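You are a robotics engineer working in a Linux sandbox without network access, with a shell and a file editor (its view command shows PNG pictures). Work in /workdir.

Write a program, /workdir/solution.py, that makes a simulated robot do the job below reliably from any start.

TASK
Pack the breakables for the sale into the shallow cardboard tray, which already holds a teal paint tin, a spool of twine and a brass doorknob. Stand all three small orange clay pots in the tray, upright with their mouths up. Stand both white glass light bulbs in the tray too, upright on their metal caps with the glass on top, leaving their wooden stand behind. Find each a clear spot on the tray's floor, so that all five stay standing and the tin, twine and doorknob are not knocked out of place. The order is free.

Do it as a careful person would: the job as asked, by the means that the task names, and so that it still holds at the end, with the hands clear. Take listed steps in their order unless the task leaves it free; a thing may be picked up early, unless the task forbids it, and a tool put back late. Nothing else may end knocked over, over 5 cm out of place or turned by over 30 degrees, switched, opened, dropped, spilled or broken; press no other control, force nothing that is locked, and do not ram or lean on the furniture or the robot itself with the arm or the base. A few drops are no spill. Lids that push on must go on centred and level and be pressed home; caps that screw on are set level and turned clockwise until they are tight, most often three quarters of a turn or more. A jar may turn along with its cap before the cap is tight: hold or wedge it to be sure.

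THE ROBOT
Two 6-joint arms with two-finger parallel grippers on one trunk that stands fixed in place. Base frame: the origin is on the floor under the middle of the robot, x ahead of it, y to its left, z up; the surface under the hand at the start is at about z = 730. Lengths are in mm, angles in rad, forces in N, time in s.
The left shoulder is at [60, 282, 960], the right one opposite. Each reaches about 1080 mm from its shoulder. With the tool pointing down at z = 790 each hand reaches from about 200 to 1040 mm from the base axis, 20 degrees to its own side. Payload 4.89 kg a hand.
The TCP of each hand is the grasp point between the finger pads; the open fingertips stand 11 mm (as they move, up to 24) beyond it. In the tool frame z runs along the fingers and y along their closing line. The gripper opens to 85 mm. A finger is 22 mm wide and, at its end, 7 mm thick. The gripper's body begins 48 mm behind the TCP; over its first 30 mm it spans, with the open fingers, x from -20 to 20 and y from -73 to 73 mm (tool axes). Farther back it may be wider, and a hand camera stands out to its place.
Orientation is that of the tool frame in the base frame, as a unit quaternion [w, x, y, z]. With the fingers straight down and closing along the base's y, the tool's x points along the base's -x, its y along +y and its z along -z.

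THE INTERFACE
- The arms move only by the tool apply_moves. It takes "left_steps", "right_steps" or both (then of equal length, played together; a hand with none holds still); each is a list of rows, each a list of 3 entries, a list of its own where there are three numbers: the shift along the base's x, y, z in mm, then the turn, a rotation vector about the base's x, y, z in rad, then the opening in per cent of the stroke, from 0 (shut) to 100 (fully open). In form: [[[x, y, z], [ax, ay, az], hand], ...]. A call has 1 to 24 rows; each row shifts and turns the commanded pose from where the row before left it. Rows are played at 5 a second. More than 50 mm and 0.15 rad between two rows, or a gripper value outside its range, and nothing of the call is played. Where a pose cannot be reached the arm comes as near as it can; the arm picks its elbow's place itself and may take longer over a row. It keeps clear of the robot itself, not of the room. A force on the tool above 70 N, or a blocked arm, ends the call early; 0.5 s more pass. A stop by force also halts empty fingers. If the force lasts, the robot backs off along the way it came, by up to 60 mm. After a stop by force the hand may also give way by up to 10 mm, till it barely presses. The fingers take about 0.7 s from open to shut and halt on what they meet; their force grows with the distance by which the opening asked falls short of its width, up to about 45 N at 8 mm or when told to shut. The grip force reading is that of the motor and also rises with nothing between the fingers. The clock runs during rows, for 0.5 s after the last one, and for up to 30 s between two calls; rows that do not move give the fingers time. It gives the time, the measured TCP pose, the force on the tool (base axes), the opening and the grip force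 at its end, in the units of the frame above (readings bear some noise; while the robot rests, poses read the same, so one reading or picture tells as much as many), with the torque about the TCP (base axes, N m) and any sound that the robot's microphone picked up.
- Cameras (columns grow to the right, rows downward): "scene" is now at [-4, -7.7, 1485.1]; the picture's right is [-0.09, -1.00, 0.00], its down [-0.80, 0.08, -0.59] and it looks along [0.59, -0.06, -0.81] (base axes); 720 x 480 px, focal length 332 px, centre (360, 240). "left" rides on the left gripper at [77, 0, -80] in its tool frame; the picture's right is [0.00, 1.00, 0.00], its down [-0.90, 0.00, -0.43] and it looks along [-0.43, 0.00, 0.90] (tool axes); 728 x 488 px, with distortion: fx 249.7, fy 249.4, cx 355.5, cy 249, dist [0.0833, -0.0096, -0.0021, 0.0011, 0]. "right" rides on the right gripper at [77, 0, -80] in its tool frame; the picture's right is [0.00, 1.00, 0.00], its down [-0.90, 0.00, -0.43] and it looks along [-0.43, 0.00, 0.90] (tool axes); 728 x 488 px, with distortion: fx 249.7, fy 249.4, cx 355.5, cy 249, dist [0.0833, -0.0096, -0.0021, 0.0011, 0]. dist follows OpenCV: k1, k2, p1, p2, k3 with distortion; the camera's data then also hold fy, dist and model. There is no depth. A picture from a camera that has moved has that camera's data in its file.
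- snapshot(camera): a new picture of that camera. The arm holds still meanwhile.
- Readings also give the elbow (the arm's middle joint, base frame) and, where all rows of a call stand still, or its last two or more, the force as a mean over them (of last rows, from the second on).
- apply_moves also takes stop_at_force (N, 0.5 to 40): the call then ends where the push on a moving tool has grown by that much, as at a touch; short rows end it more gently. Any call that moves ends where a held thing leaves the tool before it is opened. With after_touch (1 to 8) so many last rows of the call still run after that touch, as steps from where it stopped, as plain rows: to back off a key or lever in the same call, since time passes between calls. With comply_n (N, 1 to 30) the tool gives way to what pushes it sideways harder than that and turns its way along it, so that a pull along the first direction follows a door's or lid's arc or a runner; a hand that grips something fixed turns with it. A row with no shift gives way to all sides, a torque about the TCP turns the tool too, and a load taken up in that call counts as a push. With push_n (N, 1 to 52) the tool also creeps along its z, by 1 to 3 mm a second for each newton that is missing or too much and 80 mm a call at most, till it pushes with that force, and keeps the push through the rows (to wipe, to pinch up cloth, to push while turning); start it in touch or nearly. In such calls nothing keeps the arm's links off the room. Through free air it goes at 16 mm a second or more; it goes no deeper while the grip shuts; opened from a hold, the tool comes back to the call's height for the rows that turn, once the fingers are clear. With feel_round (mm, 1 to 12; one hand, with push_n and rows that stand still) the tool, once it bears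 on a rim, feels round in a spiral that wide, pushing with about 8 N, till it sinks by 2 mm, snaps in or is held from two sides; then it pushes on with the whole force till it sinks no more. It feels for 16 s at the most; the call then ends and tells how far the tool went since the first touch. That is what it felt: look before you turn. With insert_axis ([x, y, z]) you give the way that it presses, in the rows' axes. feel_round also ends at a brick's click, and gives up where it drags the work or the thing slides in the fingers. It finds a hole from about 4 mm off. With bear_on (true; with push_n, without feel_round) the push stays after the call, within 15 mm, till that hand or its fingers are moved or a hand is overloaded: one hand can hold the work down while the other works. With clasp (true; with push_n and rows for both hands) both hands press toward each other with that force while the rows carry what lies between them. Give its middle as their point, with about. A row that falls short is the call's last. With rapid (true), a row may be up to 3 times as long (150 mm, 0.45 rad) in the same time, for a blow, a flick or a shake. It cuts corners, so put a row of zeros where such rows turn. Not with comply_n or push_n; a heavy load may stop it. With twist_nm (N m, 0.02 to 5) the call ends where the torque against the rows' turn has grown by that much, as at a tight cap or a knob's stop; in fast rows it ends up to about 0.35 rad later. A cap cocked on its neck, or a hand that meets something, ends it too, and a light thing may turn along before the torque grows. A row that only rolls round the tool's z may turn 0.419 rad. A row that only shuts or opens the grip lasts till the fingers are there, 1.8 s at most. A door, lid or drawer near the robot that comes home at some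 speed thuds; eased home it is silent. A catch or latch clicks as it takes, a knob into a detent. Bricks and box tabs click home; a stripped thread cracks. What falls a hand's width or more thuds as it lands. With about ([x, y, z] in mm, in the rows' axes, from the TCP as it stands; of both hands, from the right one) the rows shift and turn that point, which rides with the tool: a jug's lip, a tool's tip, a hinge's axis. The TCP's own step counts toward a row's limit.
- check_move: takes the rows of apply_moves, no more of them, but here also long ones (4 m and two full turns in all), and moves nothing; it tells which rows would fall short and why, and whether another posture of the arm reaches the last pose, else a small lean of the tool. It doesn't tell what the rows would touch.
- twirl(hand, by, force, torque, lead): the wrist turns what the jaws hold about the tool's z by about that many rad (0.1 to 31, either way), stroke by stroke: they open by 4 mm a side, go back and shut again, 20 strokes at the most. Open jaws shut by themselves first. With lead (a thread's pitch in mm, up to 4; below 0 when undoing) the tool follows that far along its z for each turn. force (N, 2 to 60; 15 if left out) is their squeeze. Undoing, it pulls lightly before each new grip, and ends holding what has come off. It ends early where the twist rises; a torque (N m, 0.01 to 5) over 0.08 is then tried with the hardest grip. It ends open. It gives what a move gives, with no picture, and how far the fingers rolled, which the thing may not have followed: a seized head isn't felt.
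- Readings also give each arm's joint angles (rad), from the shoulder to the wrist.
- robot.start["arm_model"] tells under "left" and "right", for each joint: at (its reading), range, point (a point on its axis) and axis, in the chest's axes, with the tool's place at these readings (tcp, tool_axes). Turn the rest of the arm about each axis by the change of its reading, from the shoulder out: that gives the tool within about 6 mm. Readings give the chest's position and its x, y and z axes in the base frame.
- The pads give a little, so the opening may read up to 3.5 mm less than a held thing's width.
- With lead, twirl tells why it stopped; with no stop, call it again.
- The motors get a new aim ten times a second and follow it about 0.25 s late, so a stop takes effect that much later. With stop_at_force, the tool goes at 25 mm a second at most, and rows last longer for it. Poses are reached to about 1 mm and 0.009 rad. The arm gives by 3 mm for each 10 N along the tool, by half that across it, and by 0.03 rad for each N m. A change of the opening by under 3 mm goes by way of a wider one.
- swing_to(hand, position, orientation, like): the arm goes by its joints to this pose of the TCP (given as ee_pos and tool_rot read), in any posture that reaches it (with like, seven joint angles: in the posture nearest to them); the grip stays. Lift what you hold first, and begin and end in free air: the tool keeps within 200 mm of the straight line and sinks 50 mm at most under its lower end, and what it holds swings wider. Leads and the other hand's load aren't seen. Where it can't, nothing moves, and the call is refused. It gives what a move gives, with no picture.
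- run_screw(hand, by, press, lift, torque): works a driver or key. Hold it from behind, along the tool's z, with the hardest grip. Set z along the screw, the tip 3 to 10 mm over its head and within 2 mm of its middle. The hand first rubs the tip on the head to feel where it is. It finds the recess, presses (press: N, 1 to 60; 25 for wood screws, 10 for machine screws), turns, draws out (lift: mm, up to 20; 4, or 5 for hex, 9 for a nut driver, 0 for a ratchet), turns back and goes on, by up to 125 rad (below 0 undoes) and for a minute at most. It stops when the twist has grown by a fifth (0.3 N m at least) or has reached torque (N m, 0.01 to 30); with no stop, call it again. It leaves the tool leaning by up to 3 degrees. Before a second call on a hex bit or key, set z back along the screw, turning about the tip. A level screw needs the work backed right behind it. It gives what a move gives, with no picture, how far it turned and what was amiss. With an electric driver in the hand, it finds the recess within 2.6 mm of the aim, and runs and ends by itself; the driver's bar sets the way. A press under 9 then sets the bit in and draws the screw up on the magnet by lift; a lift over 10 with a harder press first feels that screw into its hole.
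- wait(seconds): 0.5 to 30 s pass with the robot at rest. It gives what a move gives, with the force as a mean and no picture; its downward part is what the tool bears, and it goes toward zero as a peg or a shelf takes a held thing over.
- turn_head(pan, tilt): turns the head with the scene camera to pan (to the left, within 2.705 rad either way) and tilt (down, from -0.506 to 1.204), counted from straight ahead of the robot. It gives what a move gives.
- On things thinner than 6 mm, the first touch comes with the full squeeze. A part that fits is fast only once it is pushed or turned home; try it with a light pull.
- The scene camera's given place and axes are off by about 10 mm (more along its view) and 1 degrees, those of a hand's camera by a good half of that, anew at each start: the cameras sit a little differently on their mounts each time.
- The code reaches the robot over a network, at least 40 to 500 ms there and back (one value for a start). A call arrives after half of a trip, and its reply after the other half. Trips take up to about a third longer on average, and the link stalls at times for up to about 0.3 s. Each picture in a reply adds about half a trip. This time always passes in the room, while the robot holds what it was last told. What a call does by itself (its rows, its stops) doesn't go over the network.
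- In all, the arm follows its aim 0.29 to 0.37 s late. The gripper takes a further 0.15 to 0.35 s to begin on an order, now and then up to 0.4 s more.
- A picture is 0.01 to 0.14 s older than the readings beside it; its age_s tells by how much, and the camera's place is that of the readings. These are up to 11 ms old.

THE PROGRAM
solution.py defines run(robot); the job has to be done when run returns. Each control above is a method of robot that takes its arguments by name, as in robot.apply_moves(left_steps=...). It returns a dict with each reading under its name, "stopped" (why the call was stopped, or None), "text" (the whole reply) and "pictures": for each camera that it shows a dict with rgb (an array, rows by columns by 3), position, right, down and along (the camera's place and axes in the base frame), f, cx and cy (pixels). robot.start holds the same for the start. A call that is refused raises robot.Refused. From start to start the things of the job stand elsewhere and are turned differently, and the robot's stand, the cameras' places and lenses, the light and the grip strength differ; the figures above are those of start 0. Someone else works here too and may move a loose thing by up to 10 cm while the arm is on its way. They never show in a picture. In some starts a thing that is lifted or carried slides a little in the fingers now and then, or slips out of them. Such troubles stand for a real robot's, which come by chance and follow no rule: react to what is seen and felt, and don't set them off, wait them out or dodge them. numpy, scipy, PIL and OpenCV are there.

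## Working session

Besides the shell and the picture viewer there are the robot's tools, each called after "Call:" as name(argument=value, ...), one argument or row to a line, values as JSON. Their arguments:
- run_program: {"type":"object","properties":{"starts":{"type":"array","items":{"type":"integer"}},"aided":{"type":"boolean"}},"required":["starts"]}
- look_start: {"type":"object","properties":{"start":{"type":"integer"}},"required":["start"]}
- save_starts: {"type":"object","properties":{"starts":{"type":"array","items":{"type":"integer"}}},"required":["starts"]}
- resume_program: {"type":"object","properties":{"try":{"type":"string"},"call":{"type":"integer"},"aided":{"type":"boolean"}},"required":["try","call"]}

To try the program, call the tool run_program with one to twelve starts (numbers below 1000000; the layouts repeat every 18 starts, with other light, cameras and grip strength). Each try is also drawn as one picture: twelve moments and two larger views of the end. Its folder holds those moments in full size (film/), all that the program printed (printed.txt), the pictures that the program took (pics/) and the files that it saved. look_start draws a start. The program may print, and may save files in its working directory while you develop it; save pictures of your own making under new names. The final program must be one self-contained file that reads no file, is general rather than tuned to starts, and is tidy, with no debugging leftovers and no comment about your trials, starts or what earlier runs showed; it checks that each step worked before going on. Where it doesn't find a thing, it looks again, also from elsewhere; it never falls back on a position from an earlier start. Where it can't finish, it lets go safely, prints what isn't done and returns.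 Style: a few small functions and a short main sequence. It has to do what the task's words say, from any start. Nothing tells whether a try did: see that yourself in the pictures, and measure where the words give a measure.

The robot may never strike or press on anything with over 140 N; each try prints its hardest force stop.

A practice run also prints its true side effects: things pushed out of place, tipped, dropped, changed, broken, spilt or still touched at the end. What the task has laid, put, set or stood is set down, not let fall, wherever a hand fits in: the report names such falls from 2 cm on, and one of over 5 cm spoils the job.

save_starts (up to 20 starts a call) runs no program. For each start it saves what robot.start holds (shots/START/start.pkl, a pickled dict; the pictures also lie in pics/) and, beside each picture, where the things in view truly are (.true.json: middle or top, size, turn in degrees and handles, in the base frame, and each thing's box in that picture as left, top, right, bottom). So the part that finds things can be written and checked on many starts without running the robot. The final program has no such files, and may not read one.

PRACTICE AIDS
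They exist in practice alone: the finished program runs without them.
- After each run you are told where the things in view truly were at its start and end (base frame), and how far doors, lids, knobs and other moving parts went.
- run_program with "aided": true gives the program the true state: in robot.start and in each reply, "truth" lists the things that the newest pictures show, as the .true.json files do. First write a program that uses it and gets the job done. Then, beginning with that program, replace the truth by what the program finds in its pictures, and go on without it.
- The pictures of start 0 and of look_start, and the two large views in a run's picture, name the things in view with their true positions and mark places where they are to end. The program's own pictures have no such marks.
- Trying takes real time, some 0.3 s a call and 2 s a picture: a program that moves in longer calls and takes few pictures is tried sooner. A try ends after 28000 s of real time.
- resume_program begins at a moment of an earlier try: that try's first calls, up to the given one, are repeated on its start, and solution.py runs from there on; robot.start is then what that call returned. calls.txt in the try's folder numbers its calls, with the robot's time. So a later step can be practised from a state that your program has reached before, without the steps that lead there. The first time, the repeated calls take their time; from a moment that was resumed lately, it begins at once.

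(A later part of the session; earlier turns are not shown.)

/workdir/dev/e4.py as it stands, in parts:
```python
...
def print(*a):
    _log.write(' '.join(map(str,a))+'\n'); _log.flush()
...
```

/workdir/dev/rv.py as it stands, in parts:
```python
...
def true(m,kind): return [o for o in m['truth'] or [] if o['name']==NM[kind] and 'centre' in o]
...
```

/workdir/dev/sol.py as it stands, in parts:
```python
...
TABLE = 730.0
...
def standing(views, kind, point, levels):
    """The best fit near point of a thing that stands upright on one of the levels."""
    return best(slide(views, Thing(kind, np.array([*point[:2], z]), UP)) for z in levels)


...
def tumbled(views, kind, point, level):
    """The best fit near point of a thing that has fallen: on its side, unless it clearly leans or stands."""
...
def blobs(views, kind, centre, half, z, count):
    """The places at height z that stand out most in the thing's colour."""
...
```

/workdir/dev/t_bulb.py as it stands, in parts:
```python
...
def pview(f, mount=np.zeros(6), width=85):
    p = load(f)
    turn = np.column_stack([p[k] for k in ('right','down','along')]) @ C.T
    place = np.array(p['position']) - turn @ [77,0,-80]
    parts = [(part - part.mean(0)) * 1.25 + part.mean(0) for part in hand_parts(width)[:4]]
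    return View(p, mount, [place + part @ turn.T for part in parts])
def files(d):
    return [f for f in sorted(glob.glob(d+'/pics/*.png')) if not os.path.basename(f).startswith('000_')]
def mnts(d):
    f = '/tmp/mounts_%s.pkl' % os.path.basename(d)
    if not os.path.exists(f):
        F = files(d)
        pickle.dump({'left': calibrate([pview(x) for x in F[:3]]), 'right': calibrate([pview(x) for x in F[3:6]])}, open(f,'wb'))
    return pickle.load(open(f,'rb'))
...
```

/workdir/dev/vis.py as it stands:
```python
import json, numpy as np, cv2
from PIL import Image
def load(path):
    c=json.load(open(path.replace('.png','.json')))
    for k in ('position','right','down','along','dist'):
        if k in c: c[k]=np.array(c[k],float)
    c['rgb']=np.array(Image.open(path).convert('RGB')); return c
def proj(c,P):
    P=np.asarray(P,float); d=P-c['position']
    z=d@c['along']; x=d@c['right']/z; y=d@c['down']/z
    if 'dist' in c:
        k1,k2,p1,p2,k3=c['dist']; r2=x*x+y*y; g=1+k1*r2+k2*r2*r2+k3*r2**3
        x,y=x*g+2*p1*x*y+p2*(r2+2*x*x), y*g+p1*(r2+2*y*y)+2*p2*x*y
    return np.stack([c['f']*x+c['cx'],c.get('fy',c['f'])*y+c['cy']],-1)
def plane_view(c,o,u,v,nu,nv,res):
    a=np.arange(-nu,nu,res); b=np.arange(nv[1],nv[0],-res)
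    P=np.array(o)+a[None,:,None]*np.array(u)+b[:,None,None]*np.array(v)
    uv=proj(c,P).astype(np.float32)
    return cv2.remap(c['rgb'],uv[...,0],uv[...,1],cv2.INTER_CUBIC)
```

```bash
cd /workdir && sed -n 325,450p solution.py; cat dev/rv.py; cat dev/spy.py
```

```text
    return best(fits)


def tumbled(views, kind, point, level):
    """The best fit near point of a thing that has fallen: on its side, unless it clearly leans or stands."""
    shifts = np.vstack([grid((0, 0), 20, z, 5).reshape(-1, 3) for z in range(0, 61, 12)])
    tries = []
    for tilt, count in ((0, 1), (28, 8), (55, 14), (80, 18), (180, 1)):
        for heading in np.arange(count) * 360 / count:
            axis = about("z", heading) @ about("y", tilt) @ UP
            thing = Thing(kind, point - MIDDLE[kind] * axis, axis)
            thing.foot += (level - min(thing.rings()[..., 2].min(), thing.foot[2])) * UP
            scores = agreement(views, thing, shifts, blur=5)
            tries.append(replace(thing, foot=thing.foot + shifts[scores.argmax()], score=scores.max()))
    tries.sort(key=lambda thing: -thing.score)
    free = best(polish(views, thing) for thing in tries[:3])
    resting = lying(views, free, level)
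    return resting if resting.score > free.score - 0.1 else free


def blobs(views, kind, centre, half, z, count):
    """The places at height z that stand out most in the thing's colour."""
    plane = grid(centre[:2], half, z, 4)
    mean = seen_mean(np.array([view.sample(kind, plane) for view in views])).astype(np.float32)
    blob = band_pass(mean, 4.5, 10)
    peaks = (blob == ndimage.maximum_filter(blob, 9)) & (blob > 0.03)
    return plane[peaks][np.argsort(-blob[peaks])[:count]]


def find_resident(views, tray, kind):
    points = [tray.centre, *blobs(views, kind, tray.centre, TRAY, FLOOR + MIDDLE[kind], 4)]
    return best(standing(views, kind, point, [FLOOR]) for point in points)


# ------------------------------------------------------------------ moving

class Arm:
    def __init__(self, robot, side):
        self.robot, self.side = robot, side
        self.sign = 1 if side == "left" else -1
        self.base = np.array([60, 380 * self.sign])
        self.mount, self.opening, self.stopped = np.zeros(6), 85.0, None
        self.read(robot.start)

    def read(self, reply):
        w, x, y, z = reply[self.side + "_tool_rot"]
        self.turn = Rotation.from_quat([x, y, z, w]).as_matrix()
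        self.place = np.array(reply[self.side + "_ee_pos"], float)
        self.width = reply[self.side + "_width"]

    def bearing(self, point):
        """The heading and the distance of a point, as seen from the arm's base."""
        x, y = point[:2] - self.base
        return np.degrees(np.arctan2(y, x)), np.hypot(x, y)

    def row(self, start, end, parts=1):
        spin = Rotation.from_matrix(end[1] @ start[1].T).as_rotvec()
        return [((end[0] - start[0]) / parts).tolist(), (spin / parts).tolist(), self.opening / 0.85]

    def play(self, rows=(), **options):
        """Play the rows, then pause, so that the arm and the fingers are at rest when they are read."""
        rows = [*rows] + [[[0, 0, 0], [0, 0, 0], self.opening / 0.85]] * 2
        for first in range(0, len(rows), 24):
            reply = self.robot.apply_moves(**{self.side + "_steps": rows[first:first + 24]}, **options)
            self.read(reply)
            self.stopped = reply["stopped"]
            if self.stopped:
                break

    def move(self, place, turn=None, step=45, **options):
        """Go straight to a pose; False if the hand was stopped or fell short."""
        start, end = (self.place, self.turn), (np.asarray(place, float), self.turn if turn is None else turn)
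        shift, spin, _ = self.row(start, end)
        parts = int(max(np.linalg.norm(shift) / step, np.linalg.norm(spin) / 0.14)) + 1
        self.play([self.row(start, end, parts)] * parts, **options)
        return not self.stopped and np.linalg.norm(self.place - end[0]) < 12 and angle_between(self.turn, end[1]) < 4

    def grip(self, opening):
        self.opening = opening
        self.play()

    def reaches(self, poses):
        poses = [(self.place, self.turn), *poses]
        rows = [self.row(*pair) for pair in zip(poses, poses[1:])]
        try:
            return "every row is in reach" in self.robot.check_move(**{self.side + "_steps": rows})["text"]
        except self.robot.Refused:
            return False

    def rise(self, z=CRUISE):
        return self.place[2] > z - 5 or self.move([*self.place[:2], z])

    def travel(self, place, turn):
        """Take the empty hand to a pose above everything, or as near to it as the arm can."""
        self.rise()
        self.move(place, turn)
        if self.stopped:
            raise Stuck(f"the {self.side} arm was stopped on its way")

    def park(self):
        self.travel([480, 480 * self.sign, 1020], pointing())

    def look(self):
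        """A view from the hand, once it has come to rest, with the fingers masked out."""
        self.play()
        picture = self.robot.snapshot(camera=self.side)["pictures"][self.side]
        parts = [(part - part.mean(0)) * 1.25 + part.mean(0) for part in hand_parts(self.width)[:4]]
        return View(picture, self.mount, [self.place + part @ self.turn.T for part in parts])

    def study(self, point):
        """Two views of a point from above, from either side of it."""
        heading, distance = self.bearing(point)
        slant = np.clip((distance - 660) / 5.5, 0, 45)
        heading, views = heading if slant else 0, []
        turn = pointing(heading, slant - 10)
        eye = point - 350 * pointing(heading, slant)[:, 2]
        self.opening = 85
        for side in (80 * self.sign, -80 * self.sign):
            self.travel(eye + turn @ [-77, side, 80], turn)
            views.append(self.look())
        return views


# ------------------------------------------------------------------ knowing

class Bench:
import sys,time,pickle,os,glob,json; sys.path.insert(0,'/workdir/dev')
import sol; from sol import *
from vis import load
from PIL import Image
sol.LOG=lambda *a: None
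np.set_printoptions(precision=2, suppress=True, linewidth=220)
NM={'pot':'clay pot','bulb':'light bulb','tin':'enamel tin','twine':'twine spool','knob':'brass doorknob'}
class Fake:
    def __init__(s,m): s.m=m; s.start=m['read']
    def apply_moves(s,**k): return dict(s.m['read'],stopped=None)
    def snapshot(s,camera): return {'pictures':{camera:load(s.m['file'])}}
def meta(d):
    M=json.load(open(d+'/meta.json'))
    files=[f for f in sorted(glob.glob(d+'/pics/*.png'),key=lambda f:int(os.path.basename(f).split('_')[0])) if not os.path.basename(f).startswith('000_')]
    for m,f in zip(M,files[-len(M):]): m['file']=f
    return M
def view(m,mounts={}):
    if m['cam']=='scene': return View(load(m['file']))
    a=Arm(Fake(m),m['cam']); a.mount=mounts.get(m['cam'],np.zeros(6)); return a.look()
def mounts(d):
    f=d+'/mounts.pkl'
    if not os.path.exists(f):
        M=meta(d); pickle.dump({c:calibrate([view(m) for m in M if m['cam']==c][:len(SURVEY)]) for c in ('left','right')},open(f,'wb'))
    return pickle.load(open(f,'rb'))
def true(m,kind): return [o for o in m['truth'] or [] if o['name']==NM[kind] and 'centre' in o]
def show(v,things=(),crop=None):
    im=np.array(v.picture['rgb']); h=np.isnan(v.maps['light']); im[h]=im[h]//2+np.array([0,0,90],np.uint8)
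    for t in things:
        for p in v.pixels(t.outline(v.eye)[0]): cv2.circle(im,tuple(np.round(p).astype(int)),1,(0,255,0),-1)
    return im[::-1,::-1] if 'dist' in v.picture else cv2.resize(im,(728,488))
def sheet(ims,cols,out='/workdir/v.png',scale=1):
    ims=[cv2.resize(i,None,fx=scale,fy=scale,interpolation=cv2.INTER_AREA) for i in ims]; ims+=[ims[0]*0]*(-len(ims)%cols)
    Image.fromarray(np.vstack([np.hstack(ims[i:i+cols]) for i in range(0,len(ims),cols)])).save(out)


# ---- development wrapper
import json as _json, time as _time
np.set_printoptions(precision=2, suppress=True, linewidth=250)
def LOG(*a):
    with open('log.txt', 'a') as f: print(*a, file=f)
def _t(t): return '%s %.2f %s%s' % (t.kind, t.score, t.foot.round(), '' if t.axis[2] == 1 else ' tilt %.0f %s' % (np.degrees(np.arccos(t.axis[2])), t.axis))
def _h(h): return '%s zyx %s c%.1f' % (h.place.round(), Rotation.from_matrix(h.turn @ pointing().T).as_euler("ZYX", True).round(), h.cost)
def _wrap(owner, name, after):
    get = owner.__getitem__ if isinstance(owner, dict) else lambda n: getattr(owner, n)
    f = get(name)
    def g(*a, **k):
        r = f(*a, **k); after(r, *a, **k); return r
    owner.__setitem__(name, g) if isinstance(owner, dict) else setattr(owner, name, g)
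_G = globals()
_wrap(Bench, 'update', lambda r, b, v, c, h: LOG('know', c[:2].round(), '|', '; '.join(_t(t) for t in b.things)))
_wrap(Bench, 'inspect', lambda r, b: LOG('tray', b.tray.centre, b.tray.yaw, '%.2f' % b.tray.score))
_wrap(_G, 'tumbled', lambda r, v, k, p, l: LOG('tumbled at', p.round(), _t(r)))
_wrap(_G, 'plan', lambda r, b, t: LOG('plan', r[0].side, t.kind, r[1].grasp.point, 'gc', r[1].grasp.cost, _h(r[1]), '->', _h(r[2])))
_wrap(_G, 'slide', lambda r, v, t, st=None: LOG('confirm' if len(st) == 2 else 'seat', '%.2f' % r.score, r.foot - t.foot) if len(v) == 1 else None)
_wrap(_G, 'pick', lambda r, a, t: None if r else LOG('failed pick', a.place, a.width))
_wrap(_G, 'carry', lambda r, b, a, t: None if r else LOG('failed carry', a.place, a.width))
_wrap(_G, 'set_down', lambda r, a, p: LOG('down', r, a.place - p.place, a.width))
class Spy:
    def __init__(s, r): s.r = r; s.start = r.start; s.Refused = r.Refused; s.meta = []; s.last = dict(r.start); s.n = 0
    def __getattr__(s, name):
        def call(**k):
            r = getattr(s.r, name)(**k); s.n += 1
            if name == 'snapshot':
                c = k['camera']
                s.meta.append(dict(cam=c, n=s.n, truth=r.get('truth'), read={a: b for a, b in s.last.items() if a.startswith(c) and 'steps' not in a}))
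                _json.dump(s.meta, open('meta.json', 'w')); LOG('  #%d snap' % s.n, c)
            elif name == 'check_move':
                if 'every row is in reach' not in r['text']: LOG('  #%d check' % s.n, r['text'][:200].replace('\n', ' '))
            else:
                s.last = r; c = 'left' if 'left_steps' in k else 'right'
                tr = [(o['name'][-4:], o['centre'], o['tilt']) for o in r.get('truth') or [] if o['name'] in ('clay pot', 'light bulb') and 'centre' in o]
                LOG('  #%d t%.1f' % (s.n, r['time']), c, r[c + '_ee_pos'], 'w', r[c + '_width'], 'F', r[c + '_contact_force'], 'g', r[c + '_gripper_force'], 'STOP ' + r['stopped'][:90] if r['stopped'] else '', r.get('sound', '') or '', '|', tr if tr else '')
            return r
        return call
_run = run
def run(robot):
    t = _time.process_time()
    _run(Spy(robot))
    print('cpu %.0f' % (_time.process_time() - t))
```

```bash
cd /workdir && python dev/audit.py 043 044; cat runs/044_start7017/printed.txt; cat runs/044_start7017/calls.txt | cut -c1-200 | sed -n 30,110p; ls runs/044_start7017 runs/044_start7017/pics | head -80
```

```text
runs/043_start7000 199 moves after each grasp look: [13, 12, 5, 9, 13, 12, 12] checks 21
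runs/043_start7001 152 moves after each grasp look: [13, 13, 12, 13, 13] checks 15
runs/043_start7002 152 moves after each grasp look: [13, 12, 12, 13, 13] checks 15
runs/043_start7003 176 moves after each grasp look: [13, 5, 13, 13, 13, 13] checks 18
runs/043_start7004 180 moves after each grasp look: [13, 10, 12, 13, 13, 13] checks 18
runs/043_start7005 152 moves after each grasp look: [13, 13, 12, 13, 12] checks 15
runs/043_start7006 178 moves after each grasp look: [9, 13, 12, 13, 13, 12] checks 18
runs/043_start7007 175 moves after each grasp look: [5, 14, 12, 12, 13, 13] checks 18
runs/043_start7008 151 moves after each grasp look: [13, 12, 12, 13, 12] checks 15
runs/044_start7009 151 moves after each grasp look: [13, 12, 12, 13, 12] checks 15
runs/044_start7010 151 moves after each grasp look: [13, 12, 13, 12, 12] checks 15
runs/044_start7011 151 moves after each grasp look: [13, 12, 12, 13, 12] checks 15
runs/044_start7012 151 moves after each grasp look: [13, 12, 12, 13, 12] checks 15
runs/044_start7013 153 moves after each grasp look: [14, 12, 12, 13, 13] checks 15
runs/044_start7014 150 moves after each grasp look: [13, 12, 12, 12, 12] checks 15
runs/044_start7015 153 moves after each grasp look: [13, 12, 13, 13, 13] checks 15
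runs/044_start7016 174 moves after each grasp look: [13, 5, 13, 12, 13, 13] checks 18
runs/044_start7017 112 moves after each grasp look: [8] checks 3
runs/043_start7018 172 moves after each grasp look: [5, 13, 12, 12, 12, 12] checks 18
runs/044_start7036 175 moves after each grasp look: [5, 14, 13, 12, 13, 12] checks 18
Stopped: no way was found to take the pot to a clear spot
Not done: 0 of 3 pots seen standing in the tray.
Not done: 0 of 2 bulbs seen standing in the tray.
30 45.5 s apply_moves
31 45.6 s snapshot
32 47.7 s check_move
33 47.8 s check_move
34 47.9 s check_move
35 51.4 s apply_moves
36 56.7 s apply_moves
37 57.9 s apply_moves
38 58.0 s snapshot
39 61.9 s apply_moves
40 63.5 s apply_moves
41 65.5 s apply_moves
42 67.7 s apply_moves
43 69.2 s apply_moves
44 71.2 s apply_moves
45 73.0 s apply_moves
46 74.3 s apply_moves
47 74.4 s snapshot
48 76.4 s apply_moves
49 77.7 s apply_moves
50 77.8 s snapshot
51 81.3 s apply_moves
52 82.5 s apply_moves
53 82.6 s snapshot
54 84.7 s apply_moves
55 85.9 s apply_moves
56 86.0 s snapshot
57 91.5 s apply_moves
58 92.7 s apply_moves
59 92.9 s snapshot
60 94.9 s apply_moves
61 96.1 s apply_moves
62 96.3 s snapshot
63 99.8 s apply_moves
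64 101.0 s apply_moves
65 101.2 s snapshot
66 103.2 s apply_moves
67 104.4 s apply_moves
68 104.6 s snapshot
69 107.4 s apply_moves
70 108.6 s apply_moves
71 108.7 s snapshot
72 110.8 s apply_moves
73 112.0 s apply_moves
74 112.1 s snapshot
75 117.3 s apply_moves
76 119.9 s apply_moves
77 121.1 s apply_moves
78 121.3 s snapshot
79 123.4 s apply_moves
80 124.6 s apply_moves
81 124.7 s snapshot
82 128.2 s apply_moves
83 129.4 s apply_moves
84 129.6 s snapshot
85 131.6 s apply_moves
86 132.8 s apply_moves
87 132.9 s snapshot
88 136.0 s apply_moves
89 137.2 s apply_moves
90 137.3 s snapshot
91 139.4 s apply_moves
92 140.6 s apply_moves
93 140.7 s snapshot
94 143.4 s apply_moves
95 146.2 s apply_moves
96 147.4 s apply_moves
97 147.5 s snapshot
98 149.6 s apply_moves
99 150.8 s apply_moves
100 150.9 s snapshot
101 155.6 s apply_moves
102 156.8 s apply_moves
103 156.9 s snapshot
104 159.0 s apply_moves
105 160.2 s apply_moves
106 160.3 s snapshot
107 167.6 s apply_moves
108 168.8 s apply_moves
109 168.9 s snapshot
110 171.0 s apply_moves
runs/044_start7017:
calls.txt
film
film.png
pics
printed.txt
solution.py

runs/044_start7017/pics:
000_left.json
000_left.png
000_right.json
000_right.png
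000_scene.json
000_scene.png
003_left.json
003_left.png
007_left.json
007_left.png
010_left.json
010_left.png
014_right.json
014_right.png
018_right.json
018_right.png
021_right.json
021_right.png
023_scene.json
023_scene.png
027_right.json
027_right.png
030_right.json
030_right.png
034_right.json
034_right.png
037_right.json
037_right.png
046_right.json
046_right.png
058_right.json
058_right.png
061_right.json
061_right.png
065_right.json
065_right.png
068_right.json
068_right.png
072_right.json
072_right.png
075_right.json
075_right.png
079_right.json
079_right.png
082_right.json
082_right.png
086_right.json
086_right.png
089_right.json
089_right.png
094_left.json
094_left.png
098_left.json
098_left.png
101_left.json
101_left.png
105_left.json
105_left.png
108_left.json
108_left.png
112_left.json
112_left.png
117_right.json
117_right.png
120_right.json
120_right.png
124_right.json
124_right.png
127_right.json
127_right.png
131_right.json
```

View /workdir/v.png

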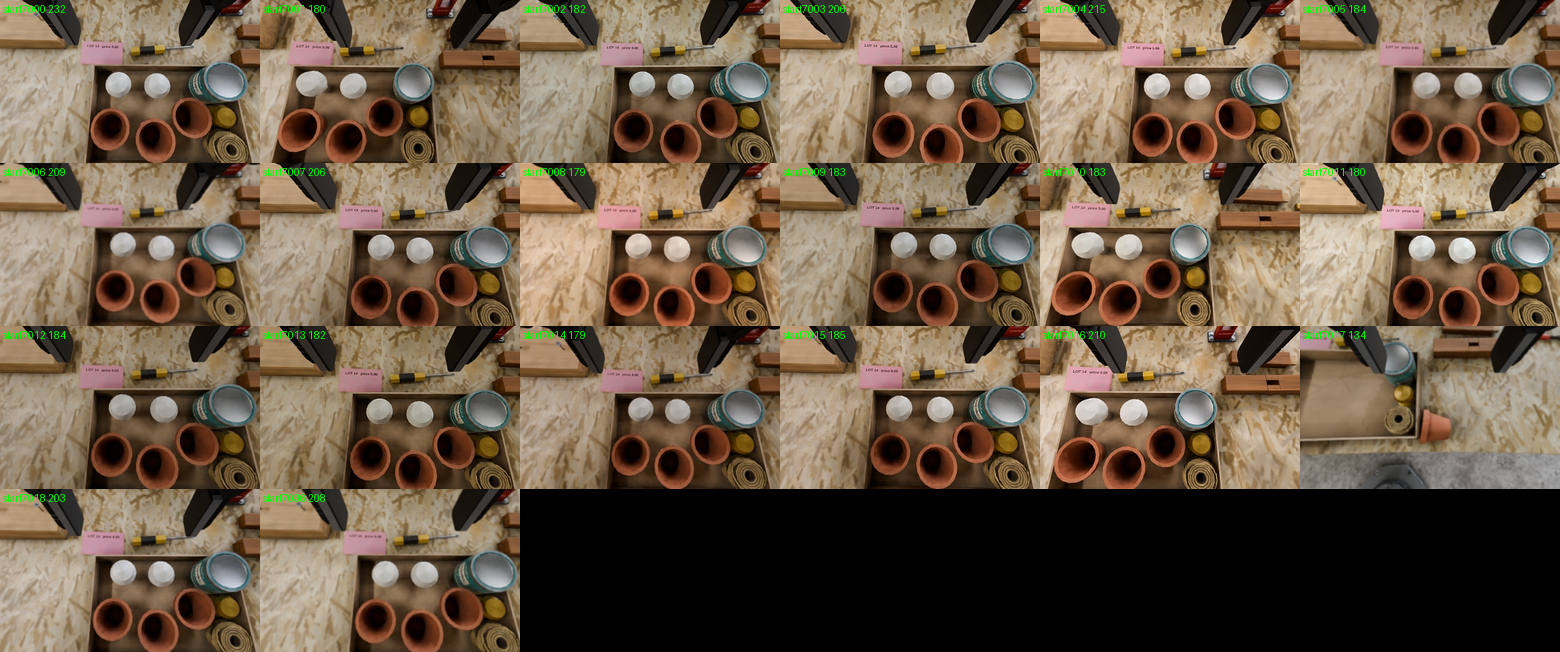

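View /workdir/v2.png

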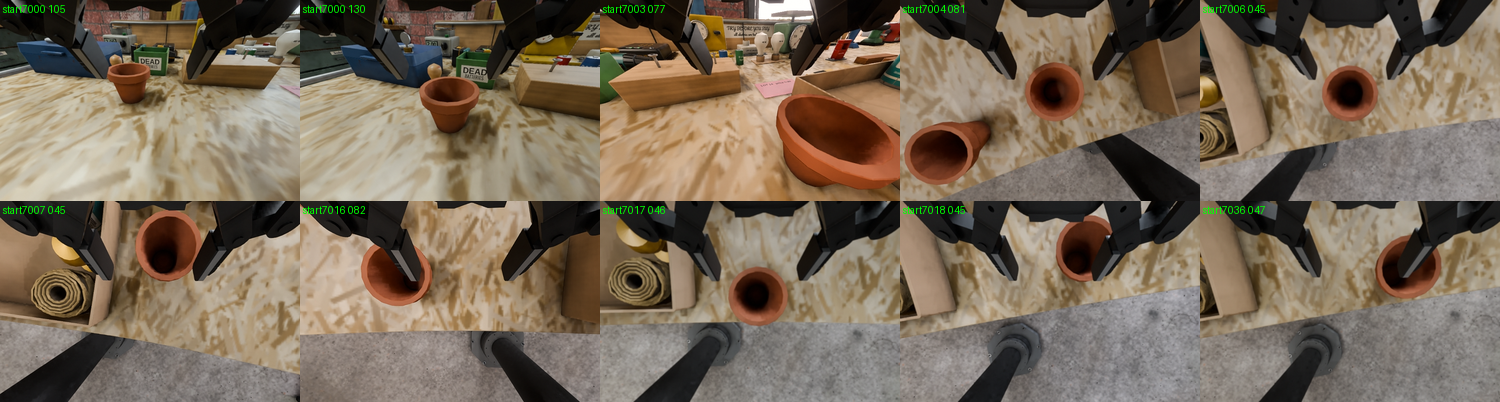

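```bash
cd /workdir && cat > dev/t_7017.py <<'E'
from t_bulb import *
d='/workdir/runs/044_start7017'
F=files(d); mo=mnts(d)
for i,f in enumerate(F): print(i, os.path.basename(f), end='; ')
print()
side=lambda f: 'left' if 'left' in f else 'right'
for i in range(12,len(F)-1,2):
    V=[pview(f,mo[side(f)]) for f in F[i:i+2]]
    p=np.array([431,-273,775.])
    P=blobs(V,'pot',p,np.array([100,100]),775,3)
    for q in P[:2]:
        t=tumbled(V,'pot',q,TABLE)
        print(os.path.basename(F[i]), q, '%.2f'%t.score, t.foot.round(), t.axis, 'standing %.2f'%standing(V,'pot',q,[TABLE]).score)
E
cd dev && python t_7017.py
```

```text
0 003_left.png; 1 007_left.png; 2 010_left.png; 3 014_right.png; 4 018_right.png; 5 021_right.png; 6 023_scene.png; 7 027_right.png; 8 030_right.png; 9 034_right.png; 10 037_right.png; 11 046_right.png; 12 058_right.png; 13 061_right.png; 14 065_right.png; 15 068_right.png; 16 072_right.png; 17 075_right.png; 18 079_right.png; 19 082_right.png; 20 086_right.png; 21 089_right.png; 22 094_left.png; 23 098_left.png; 24 101_left.png; 25 105_left.png; 26 108_left.png; 27 112_left.png; 28 117_right.png; 29 120_right.png; 30 124_right.png; 31 127_right.png; 32 131_right.png; 33 134_right.png; 
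058_right.png [ 431. -269.  775.] 0.94 [ 428. -307.  756.] [0.11 0.98 0.14] standing 0.34
065_right.png [ 431. -273.  775.] 0.61 [ 428. -308.  756.] [0.1  0.98 0.14] standing 0.20
086_right.png [ 431. -273.  775.] 0.64 [ 429. -308.  756.] [0.09 0.99 0.14] standing 0.25
108_left.png [ 491. -173.  775.] 0.03 [ 518. -158.  756.] [ 0.02 -0.99  0.14] standing 0.05
124_right.png [ 475. -261.  775.] 0.20 [ 474. -232.  797.] [-0.46 -0.86  0.2 ] standing 0.16
131_right.png [ 431. -269.  775.] 0.93 [ 428. -307.  756.] [0.12 0.98 0.14] standing 0.31
```

```bash
cd /workdir && ls runs/043_start7000/pics/*.png runs/043_start7004/pics/*.png runs/043_start7006/pics/*.png | sed 's#.*/0*\([0-9]*_start[0-9]*\)/pics/# \1 #' | tr '\n' ' '; cat dev/mont.py
```

```text
 43_start7000 000_left.png  43_start7000 000_right.png  43_start7000 000_scene.png  43_start7000 003_left.png  43_start7000 007_left.png  43_start7000 010_left.png  43_start7000 014_right.png  43_start7000 018_right.png  43_start7000 021_right.png  43_start7000 022_scene.png  43_start7000 026_right.png  43_start7000 029_right.png  43_start7000 033_right.png  43_start7000 036_right.png  43_start7000 045_right.png  43_start7000 064_right.png  43_start7000 067_right.png  43_start7000 077_left.png  43_start7000 093_left.png  43_start7000 096_left.png  43_start7000 105_left.png  43_start7000 112_left.png  43_start7000 115_left.png  43_start7000 119_left.png  43_start7000 122_left.png  43_start7000 130_left.png  43_start7000 142_left.png  43_start7000 145_left.png  43_start7000 149_left.png  43_start7000 152_left.png  43_start7000 160_left.png  43_start7000 176_left.png  43_start7000 180_left.png  43_start7000 187_left.png  43_start7000 202_left.png  43_start7000 205_left.png  43_start7000 214_right.png  43_start7000 229_right.png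  43_start7000 232_right.png  43_start7004 000_left.png  43_start7004 000_right.png  43_start7004 000_scene.png  43_start7004 003_left.png  43_start7004 007_left.png  43_start7004 011_left.png  43_start7004 015_right.png  43_start7004 019_right.png  43_start7004 022_right.png  43_start7004 024_scene.png  43_start7004 028_right.png  43_start7004 031_right.png  43_start7004 035_right.png  43_start7004 039_right.png  43_start7004 048_right.png  43_start7004 067_right.png  43_start7004 071_right.png  43_start7004 081_left.png  43_start7004 095_left.png  43_start7004 098_left.png  43_start7004 102_left.png  43_start7004 105_left.png  43_start7004 113_left.png  43_start7004 129_left.png  43_start7004 132_left.png  43_start7004 140_left.png  43_start7004 156_left.png  43_start7004 160_left.png  43_start7004 167_left.png  43_start7004 184_left.png  43_start7004 187_left.png  43_start7004 196_right.png  43_start7004 212_right.png  43_start7004 215_right.png  43_start7006 000_left.png  43_start7006 000_right.png  43_start7006 000_scene.png  43_start7006 003_left.png  43_start7006 007_left.png  43_start7006 010_left.png  43_start7006 014_right.png  43_start7006 018_right.png  43_start7006 021_right.png  43_start7006 022_scene.png  43_start7006 026_right.png  43_start7006 029_right.png  43_start7006 033_right.png  43_start7006 036_right.png  43_start7006 045_right.png  43_start7006 057_right.png  43_start7006 061_right.png  43_start7006 064_right.png  43_start7006 068_right.png  43_start7006 077_right.png  43_start7006 095_right.png  43_start7006 099_right.png  43_start7006 108_left.png  43_start7006 124_left.png  43_start7006 127_left.png  43_start7006 135_left.png  43_start7006 152_left.png  43_start7006 155_left.png  43_start7006 163_left.png  43_start7006 179_left.png  43_start7006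 182_left.png  43_start7006 191_right.png  43_start7006 206_right.png  43_start7006 209_right.png import sys
from PIL import Image, ImageDraw
def mont(files,out,cols=2,scale=1.0,rot=False):
    ims=[Image.open(f).convert('RGB') for f in files]
    w=int(728*scale);h=int(488*scale)
    W=Image.new('RGB',(w*cols,h*((len(ims)+cols-1)//cols)))
    for i,(im,f) in enumerate(zip(ims,files)):
        if rot and 'scene' not in f: im=im.rotate(180)
        im=im.resize((int(im.width*scale),int(im.height*scale)),Image.LANCZOS)
        ImageDraw.Draw(im).text((4,4),'/'.join(f.split('/')[-3:]),fill=(0,255,0))
        W.paste(im,((i%cols)*w,(i//cols)*h))
    W.save(out)
if __name__=='__main__':
    mont(sys.argv[4:],sys.argv[1],int(sys.argv[2]),float(sys.argv[3]),True)
```

```bash
cd /workdir && python dev/mont.py v.png 3 0.7 runs/043_start7000/pics/142_left.png runs/043_start7004/pics/095_left.png runs/043_start7006/pics/057_right.png runs/043_start7000/pics/160_left.png runs/043_start7004/pics/113_left.png runs/043_start7006/pics/077_right.png runs/044_start7017/pics/058_right.png runs/044_start7017/pics/065_right.png runs/044_start7017/pics/068_right.png
```

```text
(no output)
```

View /workdir/v.png

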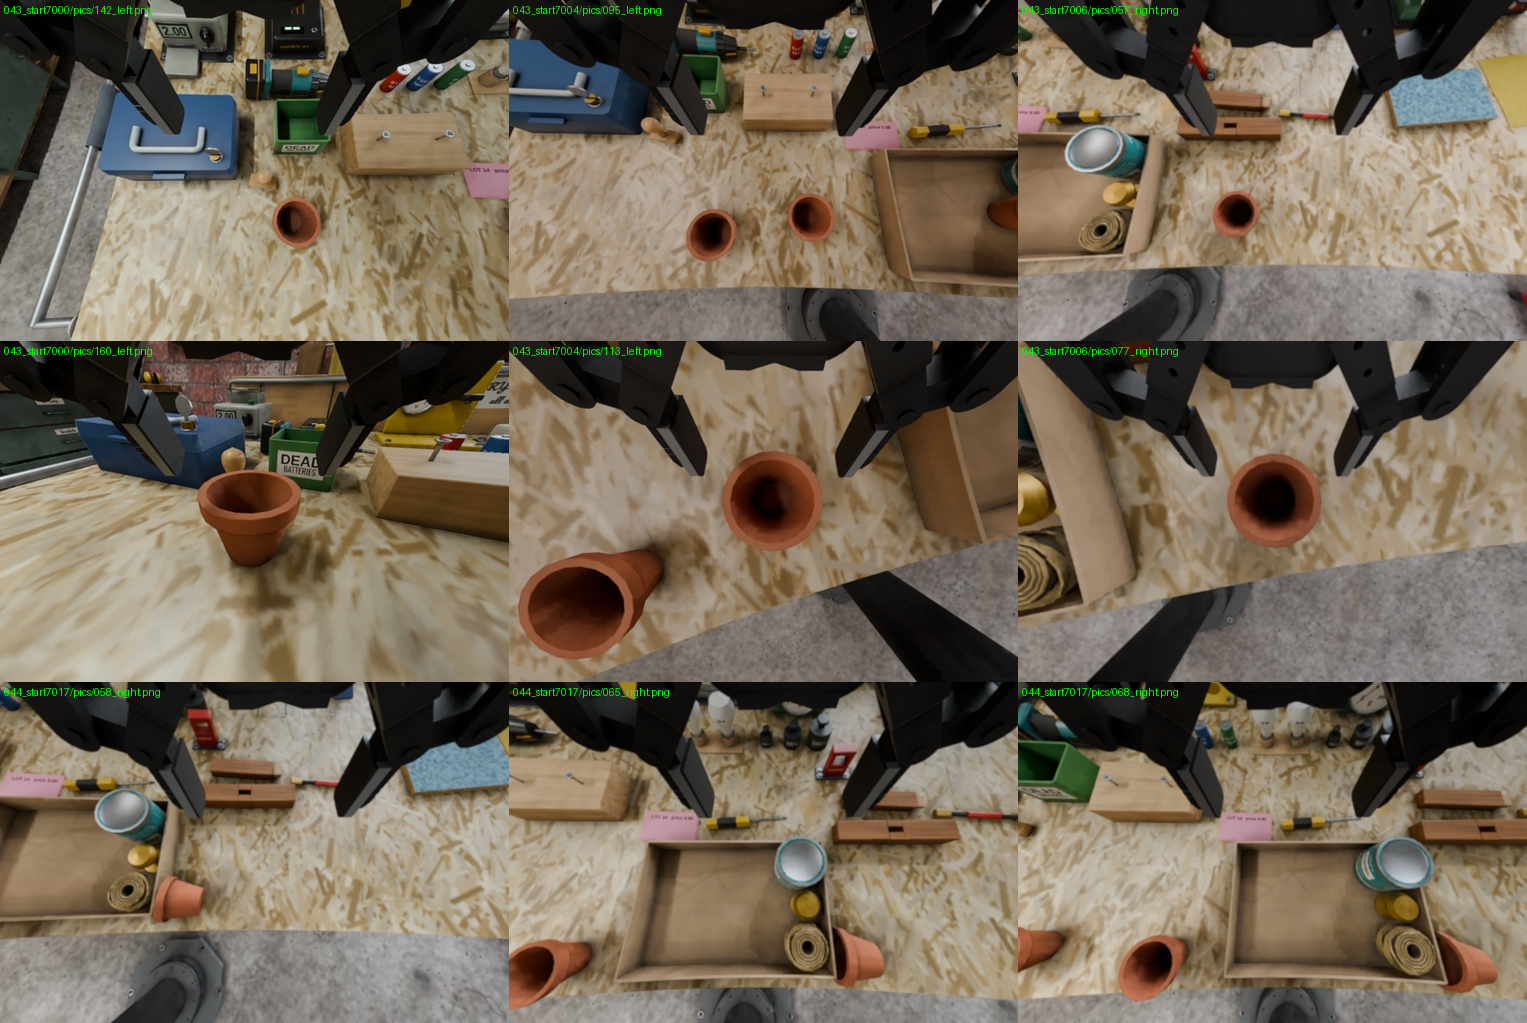

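```bash
cd /workdir && python - <<'E'
import json,glob
f=sorted(glob.glob('shots/*/pics/*scene.true.json')+glob.glob('shots/*/*scene.true.json'))
print(len(f), f[:2])
T=json.load(open(f[0]))
T=T if isinstance(T,list) else T.get('things',T)
for o in T: print({k:v for k,v in o.items() if k!='box'})
E
ls runs/*/log.txt | tail -3; grep -h "^down" runs/*/log.txt | tail -12
```

```text
18 ['shots/0/pics/000_scene.true.json', 'shots/1/pics/000_scene.true.json']
{'name': 'clay pot', 'centre': [402.0, -361.0, 765.0], 'size': [80.0, 80.0, 71.0], 'yaw': -80.0, 'tilt': 0, 'foot_top_z': [730.0, 801.0]}
{'name': 'cob tray', 'top': [475.0, -50.0, 734.0], 'size': [348.0, 228.0], 'yaw': -90.0}
{'name': 'clay pot', 'centre': [359.0, 392.0, 765.0], 'size': [80.0, 80.0, 71.0], 'yaw': -117.0, 'tilt': 0, 'foot_top_z': [730.0, 801.0]}
{'name': 'clay pot', 'centre': [538.0, 389.0, 765.0], 'size': [80.0, 80.0, 71.0], 'yaw': 6.0, 'tilt': 0, 'foot_top_z': [730.0, 801.0]}
{'name': 'light bulb', 'centre': [900.0, 70.0, 788.0], 'size': [58.0, 58.0, 101.0], 'yaw': -90.0, 'tilt': 0, 'foot_top_z': [738.0, 839.0]}
{'name': 'light bulb', 'centre': [900.0, -10.0, 788.0], 'size': [58.0, 58.0, 101.0], 'yaw': -90.0, 'tilt': 0, 'foot_top_z': [738.0, 839.0]}
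{'name': 'enamel tin', 'centre': [543.0, -175.0, 783.0], 'size': [87.0, 87.0, 99.0], 'yaw': 180.0, 'tilt': 0, 'foot_top_z': [734.0, 833.0]}
{'name': 'twine spool', 'centre': [400.0, -185.0, 764.0], 'size': [70.0, 70.0, 60.0], 'yaw': 180.0, 'tilt': 0, 'foot_top_z': [734.0, 794.0]}
{'name': 'brass doorknob', 'centre': [467.0, -190.0, 764.0], 'size': [50.0, 50.0, 60.0], 'yaw': 180.0, 'tilt': 0, 'foot_top_z': [734.0, 794.0]}
{'name': 'right screw', 'centre': [720.0, 275.0, 806.0], 'moves': 'slides', 'axis': [0.0, 0.0, -1.0], 'now': 0.0, 'shut_open': [0.0, 24.0]}
{'name': 'left screw', 'centre': [720.0, 385.0, 806.0], 'moves': 'slides', 'axis': [0.0, 0.0, -1.0], 'now': 0.0, 'shut_open': [0.0, 24.0]}
{'name': 'chair leg', 'centre': [625.0, -390.0, 750.0], 'size': [240.0, 44.0, 40.0], 'yaw': -90.0, 'tilt': 0, 'foot_top_z': [730.0, 770.0]}
{'name': 'screw block', 'centre': [720.0, 330.0, 760.0], 'size': [200.0, 120.0, 60.0], 'yaw': -90.0, 'tilt': 0, 'foot_top_z': [730.0, 790.0]}
{'name': 'cob tray', 'centre': [475.0, -50.0, 757.0], 'size': [360.0, 240.0, 55.0], 'yaw': -90.0, 'tilt': 0, 'foot_top_z': [730.0, 785.0]}
{'name': 'chair rail', 'centre': [710.0, -391.0, 742.0], 'size': [40.0, 25.0, 182.0], 'yaw': 176.0, 'tilt': 90, 'foot_top_z': [730.0, 755.0]}
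{'name': 'long screwdriver', 'centre': [659.0, -61.0, 742.0], 'size': [181.0, 28.0, 24.0], 'yaw': -85.0, 'tilt': 0, 'foot_top_z': [730.0, 754.0]}
runs/039_start5004/log.txt
runs/039_start5013/log.txt
runs/039_start5031/log.txt
down True [1.44 1.45 0.9 ] 59.3
down True [-0.38  1.22  0.2 ] 59.1
down True [1.57 1.6  2.9 ] 79.2
down True [-0.45  0.62  1.4 ] 76.9
down True [-1.38 -3.65  0.4 ] 78.3
down True [ 0.25 -1.3  -1.9 ] 59.4
down True [-0.75 -1.03 -1.  ] 59.3
down True [ 0.39 -1.59 -0.7 ] 79.2
down True [-1.22 -1.79  1.5 ] 77.1
down True [ 0.36 -0.41 -1.3 ] 79.5
down True [ 1.66 -0.2  -0.4 ] 59.4
down True [ 1.15 -0.83  1.8 ] 59.2
```

```bash
cd /workdir && cat dev/holds.py | head -60; cat dev/l.sh dev/lg.sh; for f in dev/e1.py dev/e2.py dev/e3.py dev/e4.py; do echo "== $f"; cat $f; done | head -150
```

```text
import re,sys,numpy as np
for d in sys.argv[1:]:
    print('==',d); on=False; out=[]
    for l in open(d+'/log.txt'):
        if l.startswith('confirm'): on=True; out=[]
        m=re.match(r"  #(\d+) t([\d.]+) (\w+) (\[.*?\]) w ([\d.-]+) F (\[.*?\]) g ([\d.-]+) (.*)\| ?(.*)",l)
        if on and m:
            p=np.array(eval(m[4])); tr=eval(m[9]) if m[9].strip() else []
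            t=min(tr,key=lambda t:np.linalg.norm(np.array(t[1])-p)) if tr else None
            out.append('%s/%.0f%s %s'%(m[5],float(m[7]),'S' if 'STOP' in m[8] else '', '(%+.0f,%d)'%(t[1][2]-p[2],t[2]) if t else ''))
        if on and (l.startswith('down') or l.startswith('failed')): on=False; print('  ',l[:4],' '.join(out[1:]))
#!/bin/bash
# short log: plans, confirms, downs, failures; runs of failed checks are counted
awk '/ check /{n++; next} /^  #/ && !/held thing/{next} /^tray/{next} /^know/{k=$0; if (f) print; f=0; next} {if(n) print "  (" n " checks failed)"; n=0; if ($1=="failed"||$2=="False") f=1; print} END{if(n) print "  (" n " checks failed)"; print k}' $1/log.txt | sed 's/STOP.*//; s/  */ /g; s/\. / /g; s/\.\]/]/g' | cut -c1-${2:-260}
grep -v '^stopped' $1 | sed 's/apply_moves//; s/the force on the tool changed.*/touch/; s/clay pot/pot/g; s/light bulb/bulb/g; s/ F=\[[^]]*\]//; s/the held thing left.*/LEFT TOOL/' | cut -c1-150
== dev/e1.py
def run(robot):
    st={'last':robot.start}
    L=Arm(robot,'left',st); Rr=Arm(robot,'right',st)
    print(type(robot.start['truth']), str(robot.start['truth'])[:400])
    r=L.go([538,389,900]); print(r['text']); print(r.keys(), r['pictures'].keys())
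    r=robot.snapshot(camera='left'); print(r['text']); print(r.keys(), r['pictures'].keys())
    L.go([470,389,830],orient(0,30)); L.rep(); robot.snapshot(camera='left')
    L.go([480,389,900],orient(0,30))
    L.go([700,150,950],orient(-20,30)); L.rep(); robot.snapshot(camera='left')
    for tilt in (0,10,20,30,40,50):
        for tgt in ([900,-10,810],[1000,-10,810],[950,-60,810]):
            for az in (0,-25):
                d=np.array(tgt)-L.p; a=Rot.from_matrix(orient(az,tilt)@L.R.T).as_rotvec()
                c=robot.check_move(left_steps=[[d.tolist(),a.tolist(),100]])
                print(tilt,az,tgt,c['text'][:300].replace('\n',' | '))
    print(c.keys())
    L.go([830,70,890],orient(0,40)); L.rep(); robot.snapshot(camera='left')
    L.go([850,30,860],orient(0,40)); L.rep(); robot.snapshot(camera='left')
    L.go([700,70,950],orient(0,40))
    L.go([560,60,950],orient(0,0))
    Rr.go([560,-200,1000],orient(90,60)); Rr.rep(); robot.snapshot(camera='right')
    L.hand(30); L.rep(); robot.snapshot(camera='right');robot.snapshot(camera='left')
    L.go([560,60,950],orient(-90,0),grip=80); L.rep(); robot.snapshot(camera='right')
    robot.snapshot(camera='scene')
== dev/e2.py
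def show(robot,cam,name):
    r=robot.snapshot(camera=cam)
    print('   ',[(o['centre'],o['tilt'],o['foot_top_z']) for o in things(r,name)])
def run(robot):
    st={'last':robot.start}
    L=Arm(robot,'left',st); Rr=Arm(robot,'right',st)
    # pinch, upright tool
    L.go([538,389+36,880],grip=40); L.go([538,389+36,798],step=25); L.rep('down')
    L.hand(0); L.rep('shut'); show(robot,'left','clay pot')
    L.go(L.p+[0,0,80]); L.rep('up'); show(robot,'left','clay pot')
    L.go([535,70+36,880]); L.go([535,70+36,812]); 
    r=L.go([535,70+36,790],step=3,stop_at_force=3); L.rep('touch'); print(r['text'][:300]); show(robot,'left','clay pot')
    L.hand(35); L.rep('open'); show(robot,'left','clay pot')
    L.go(L.p+[0,0,90])
    # outer grasp
    L.go([359,392,890],grip=100); L.go([359,392,830]);L.go([359,392,830]); L.go([359,392,785],step=10,stop_at_force=4); L.rep('down')
    L.hand(80); L.rep('shut'); show(robot,'left','clay pot')
    L.go(L.p+[0,0,90]); L.rep('up'); show(robot,'left','clay pot')
    L.go([415,60,875]); L.go([415,60,800]); 
    r=L.go([415,60,780],step=3,stop_at_force=3); L.rep('touch'); show(robot,'left','clay pot')
    L.hand(100); L.rep('open'); show(robot,'left','clay pot')
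    L.go(L.p+[0,0,130])
    for by,spot,tl in ((70,[540,-60],0),(-10,[440,-70],6)):
        R=orient(0,30); z=R[:,2]; g=np.array([900,by,813.])
        L.go([760,by,950],R,grip=85); L.go(g-70*z); show(robot,'left','light bulb'); L.go(g,step=15); L.go(g); L.rep('at'); show(robot,'left','light bulb')
        for w in (62,55,50): L.hand(w/.85,2); L.rep('grip %d'%w)
        show(robot,'left','light bulb')
        L.go(L.p+[0,0,40],step=10); L.rep('up'); show(robot,'left','light bulb')
        L.go(L.p+[0,0,60]); L.go(spot+[915],orient(0,30+tl)); show(robot,'left','light bulb')
        L.go(spot+[820]); L.rep('over'); L.go(spot+[800],step=2,stop_at_force=2); L.rep('touch'); show(robot,'left','light bulb')
        L.hand(80,2); L.rep('open'); show(robot,'left','light bulb')
        L.go(L.p-60*L.R[:,2]); L.go(L.p+[0,0,60]); show(robot,'left','light bulb')
== dev/e3.py
_log=open('log.txt','w')
def print(*a):
    _log.write(' '.join(map(str,a))+'\n'); _log.flush()
class Spy:
    def __init__(s,robot): s._r=robot; s.start=robot.start; s.n=0; s.prev={}
    def __getattr__(s,name):
        f=getattr(s._r,name)
        def call(**k):
            r=f(**k); s.n+=1
            line=f'#{s.n} {name} t={r.get("time")}'
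            for side in ('left','right'):
                if side+'_steps' in k and 'time' in r:
                    line+=f' {side} n={len(k[side+"_steps"])} p={r[side+"_ee_pos"]} w={r[side+"_width"]} gf={r[side+"_gripper_force"]} F={r[side+"_contact_force"]}'
            if r['stopped']: line+=' STOP '+r['stopped'][:110]
            extra=[l for l in r['text'].split('\n') if 'sound' in l or 'heard' in l or 'thud' in l]
            print(line,*extra)
            cur={(o['name'],tuple(o['centre']),o.get('tilt')) for o in r.get('truth',[]) if 'centre' in o and o['name'] in('clay pot','light bulb','cob tray','enamel tin','twine spool','brass doorknob')}
            new=[c for c in cur if c not in s.prev]
            for c in new: s.prev[c]=1
            if new: print('        new:',new)
            return r
        return call
def near(robot,cam,name,p):
    r=robot.snapshot(camera=cam)
    if not things(r,name): r=robot.snapshot(camera='scene')
    o=min(things(r,name),key=lambda o:np.linalg.norm(np.array(o['centre'][:2])-p[:2]))
    return np.array(o['centre']),o['tilt']
def run(robot):
    robot=Spy(robot)
    st={'last':robot.start}
    L=Arm(robot,'left',st); Rr=Arm(robot,'right',st)
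    park={'left':[450,450,1000],'right':[450,-450,1000]}
    T=np.array([o['top'] for o in robot.start['truth'] if o['name']=='cob tray' and 'top' in o][0])
    pots=sorted([np.array(o['centre']) for o in things(robot.start,'clay pot')],key=lambda p:p[1])
    bulbs=[np.array(o['centre']) for o in things(robot.start,'light bulb')]
    L.go(park['left'])
    for p,spot in zip(pots,([-52,-45],[-52,125],[-30,40])):
        A=Rr if p[1]<T[1] else L
        for attempt in range(3):
            A.go([p[0],p[1],900],orient(),grip=100)
            p,tl=near(robot,A.side,'clay pot',p)
            if tl>20: print('LYING'); break
            A.go([p[0],p[1],830]); A.go([p[0],p[1],828])
            q,tl=near(robot,A.side,'clay pot',p)
            if np.linalg.norm(q-p)>3: p=q; print('MOVED'); continue
            A.go([p[0],p[1],p[2]+20],step=10,stop_at_force=5)
            A.hand(78,2)
            r=A.go(A.p+[0,0,85])
            if not r['stopped']: r=A.go([T[0]+spot[0],T[1]+spot[1],875])
            if not r['stopped']: r=A.go([T[0]+spot[0],T[1]+spot[1],830])
            if r['stopped'] or r[A.side+'_width']<70:
                print('LOST'); A.hand(100,3); p,tl=near(robot,A.side,'clay pot',A.p); A.go(A.p+[0,0,60]); continue
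            A.go([T[0]+spot[0],T[1]+spot[1],780],step=4,stop_at_force=3)
            A.hand(100); A.go(A.p+[0,0,100]); break
        if A is Rr: A.go(park['right'])
    for p,spot in zip(bulbs,([62,105],[62,0])):
        A=L
        az=np.degrees(np.arctan2(p[1]-282,p[0]-60))
        R=orient(az,33); z=R[:,2]
        for attempt in range(3):
            g=np.array([p[0],p[1],p[2]+23.])
            A.go(g-70*z+[-50,0,50],R,grip=86); A.go(g-70*z)
            q,tl=near(robot,A.side,'light bulb',p)
            if tl>20: print('LYING'); break
            if np.linalg.norm(q-p)>3: p=q; print('MOVED'); continue
            A.go(g,step=15); A.go(g); A.hand(58,2)
            r=A.go(A.p+[0,0,35],step=10)
            if not r['stopped']: r=A.go(A.p+[-50,0,60])
            if not r['stopped']: r=A.go([T[0]+spot[0],T[1]+spot[1],905],orient(0,33))
            if not r['stopped']: r=A.go([T[0]+spot[0],T[1]+spot[1],835])
            near(robot,A.side,'light bulb',A.p)
            if r['stopped'] or r[A.side+'_width']<53:
                print('LOST'); A.hand(86,3); p,tl=near(robot,A.side,'light bulb',A.p); A.go(A.p+[0,0,60]); continue
            A.go([T[0]+spot[0],T[1]+spot[1],795],step=3,stop_at_force=2)
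            A.hand(84,2); A.go(A.p-60*A.R[:,2]); A.go(A.p+[0,0,70]); break
    L.go(park['left'],orient())
    robot.snapshot(camera='scene')
== dev/e4.py
_log=open('log.txt','w')
def print(*a):
    _log.write(' '.join(map(str,a))+'\n'); _log.flush()
class Spy:
    def __init__(s,robot): s._r=robot; s.start=robot.start; s.n=0; s.prev={}
    def __getattr__(s,name):
        f=getattr(s._r,name)
        def call(**k):
            r=f(**k); s.n+=1
            line=f'#{s.n} {name} t={r.get("time")}'
            for side in ('left','right'):
                if side+'_steps' in k and 'time' in r:
                    line+=f' {side} n={len(k[side+"_steps"])} p={r[side+"_ee_pos"]} w={r[side+"_width"]} gf={r[side+"_gripper_force"]} F={r[side+"_contact_force"]}'
```

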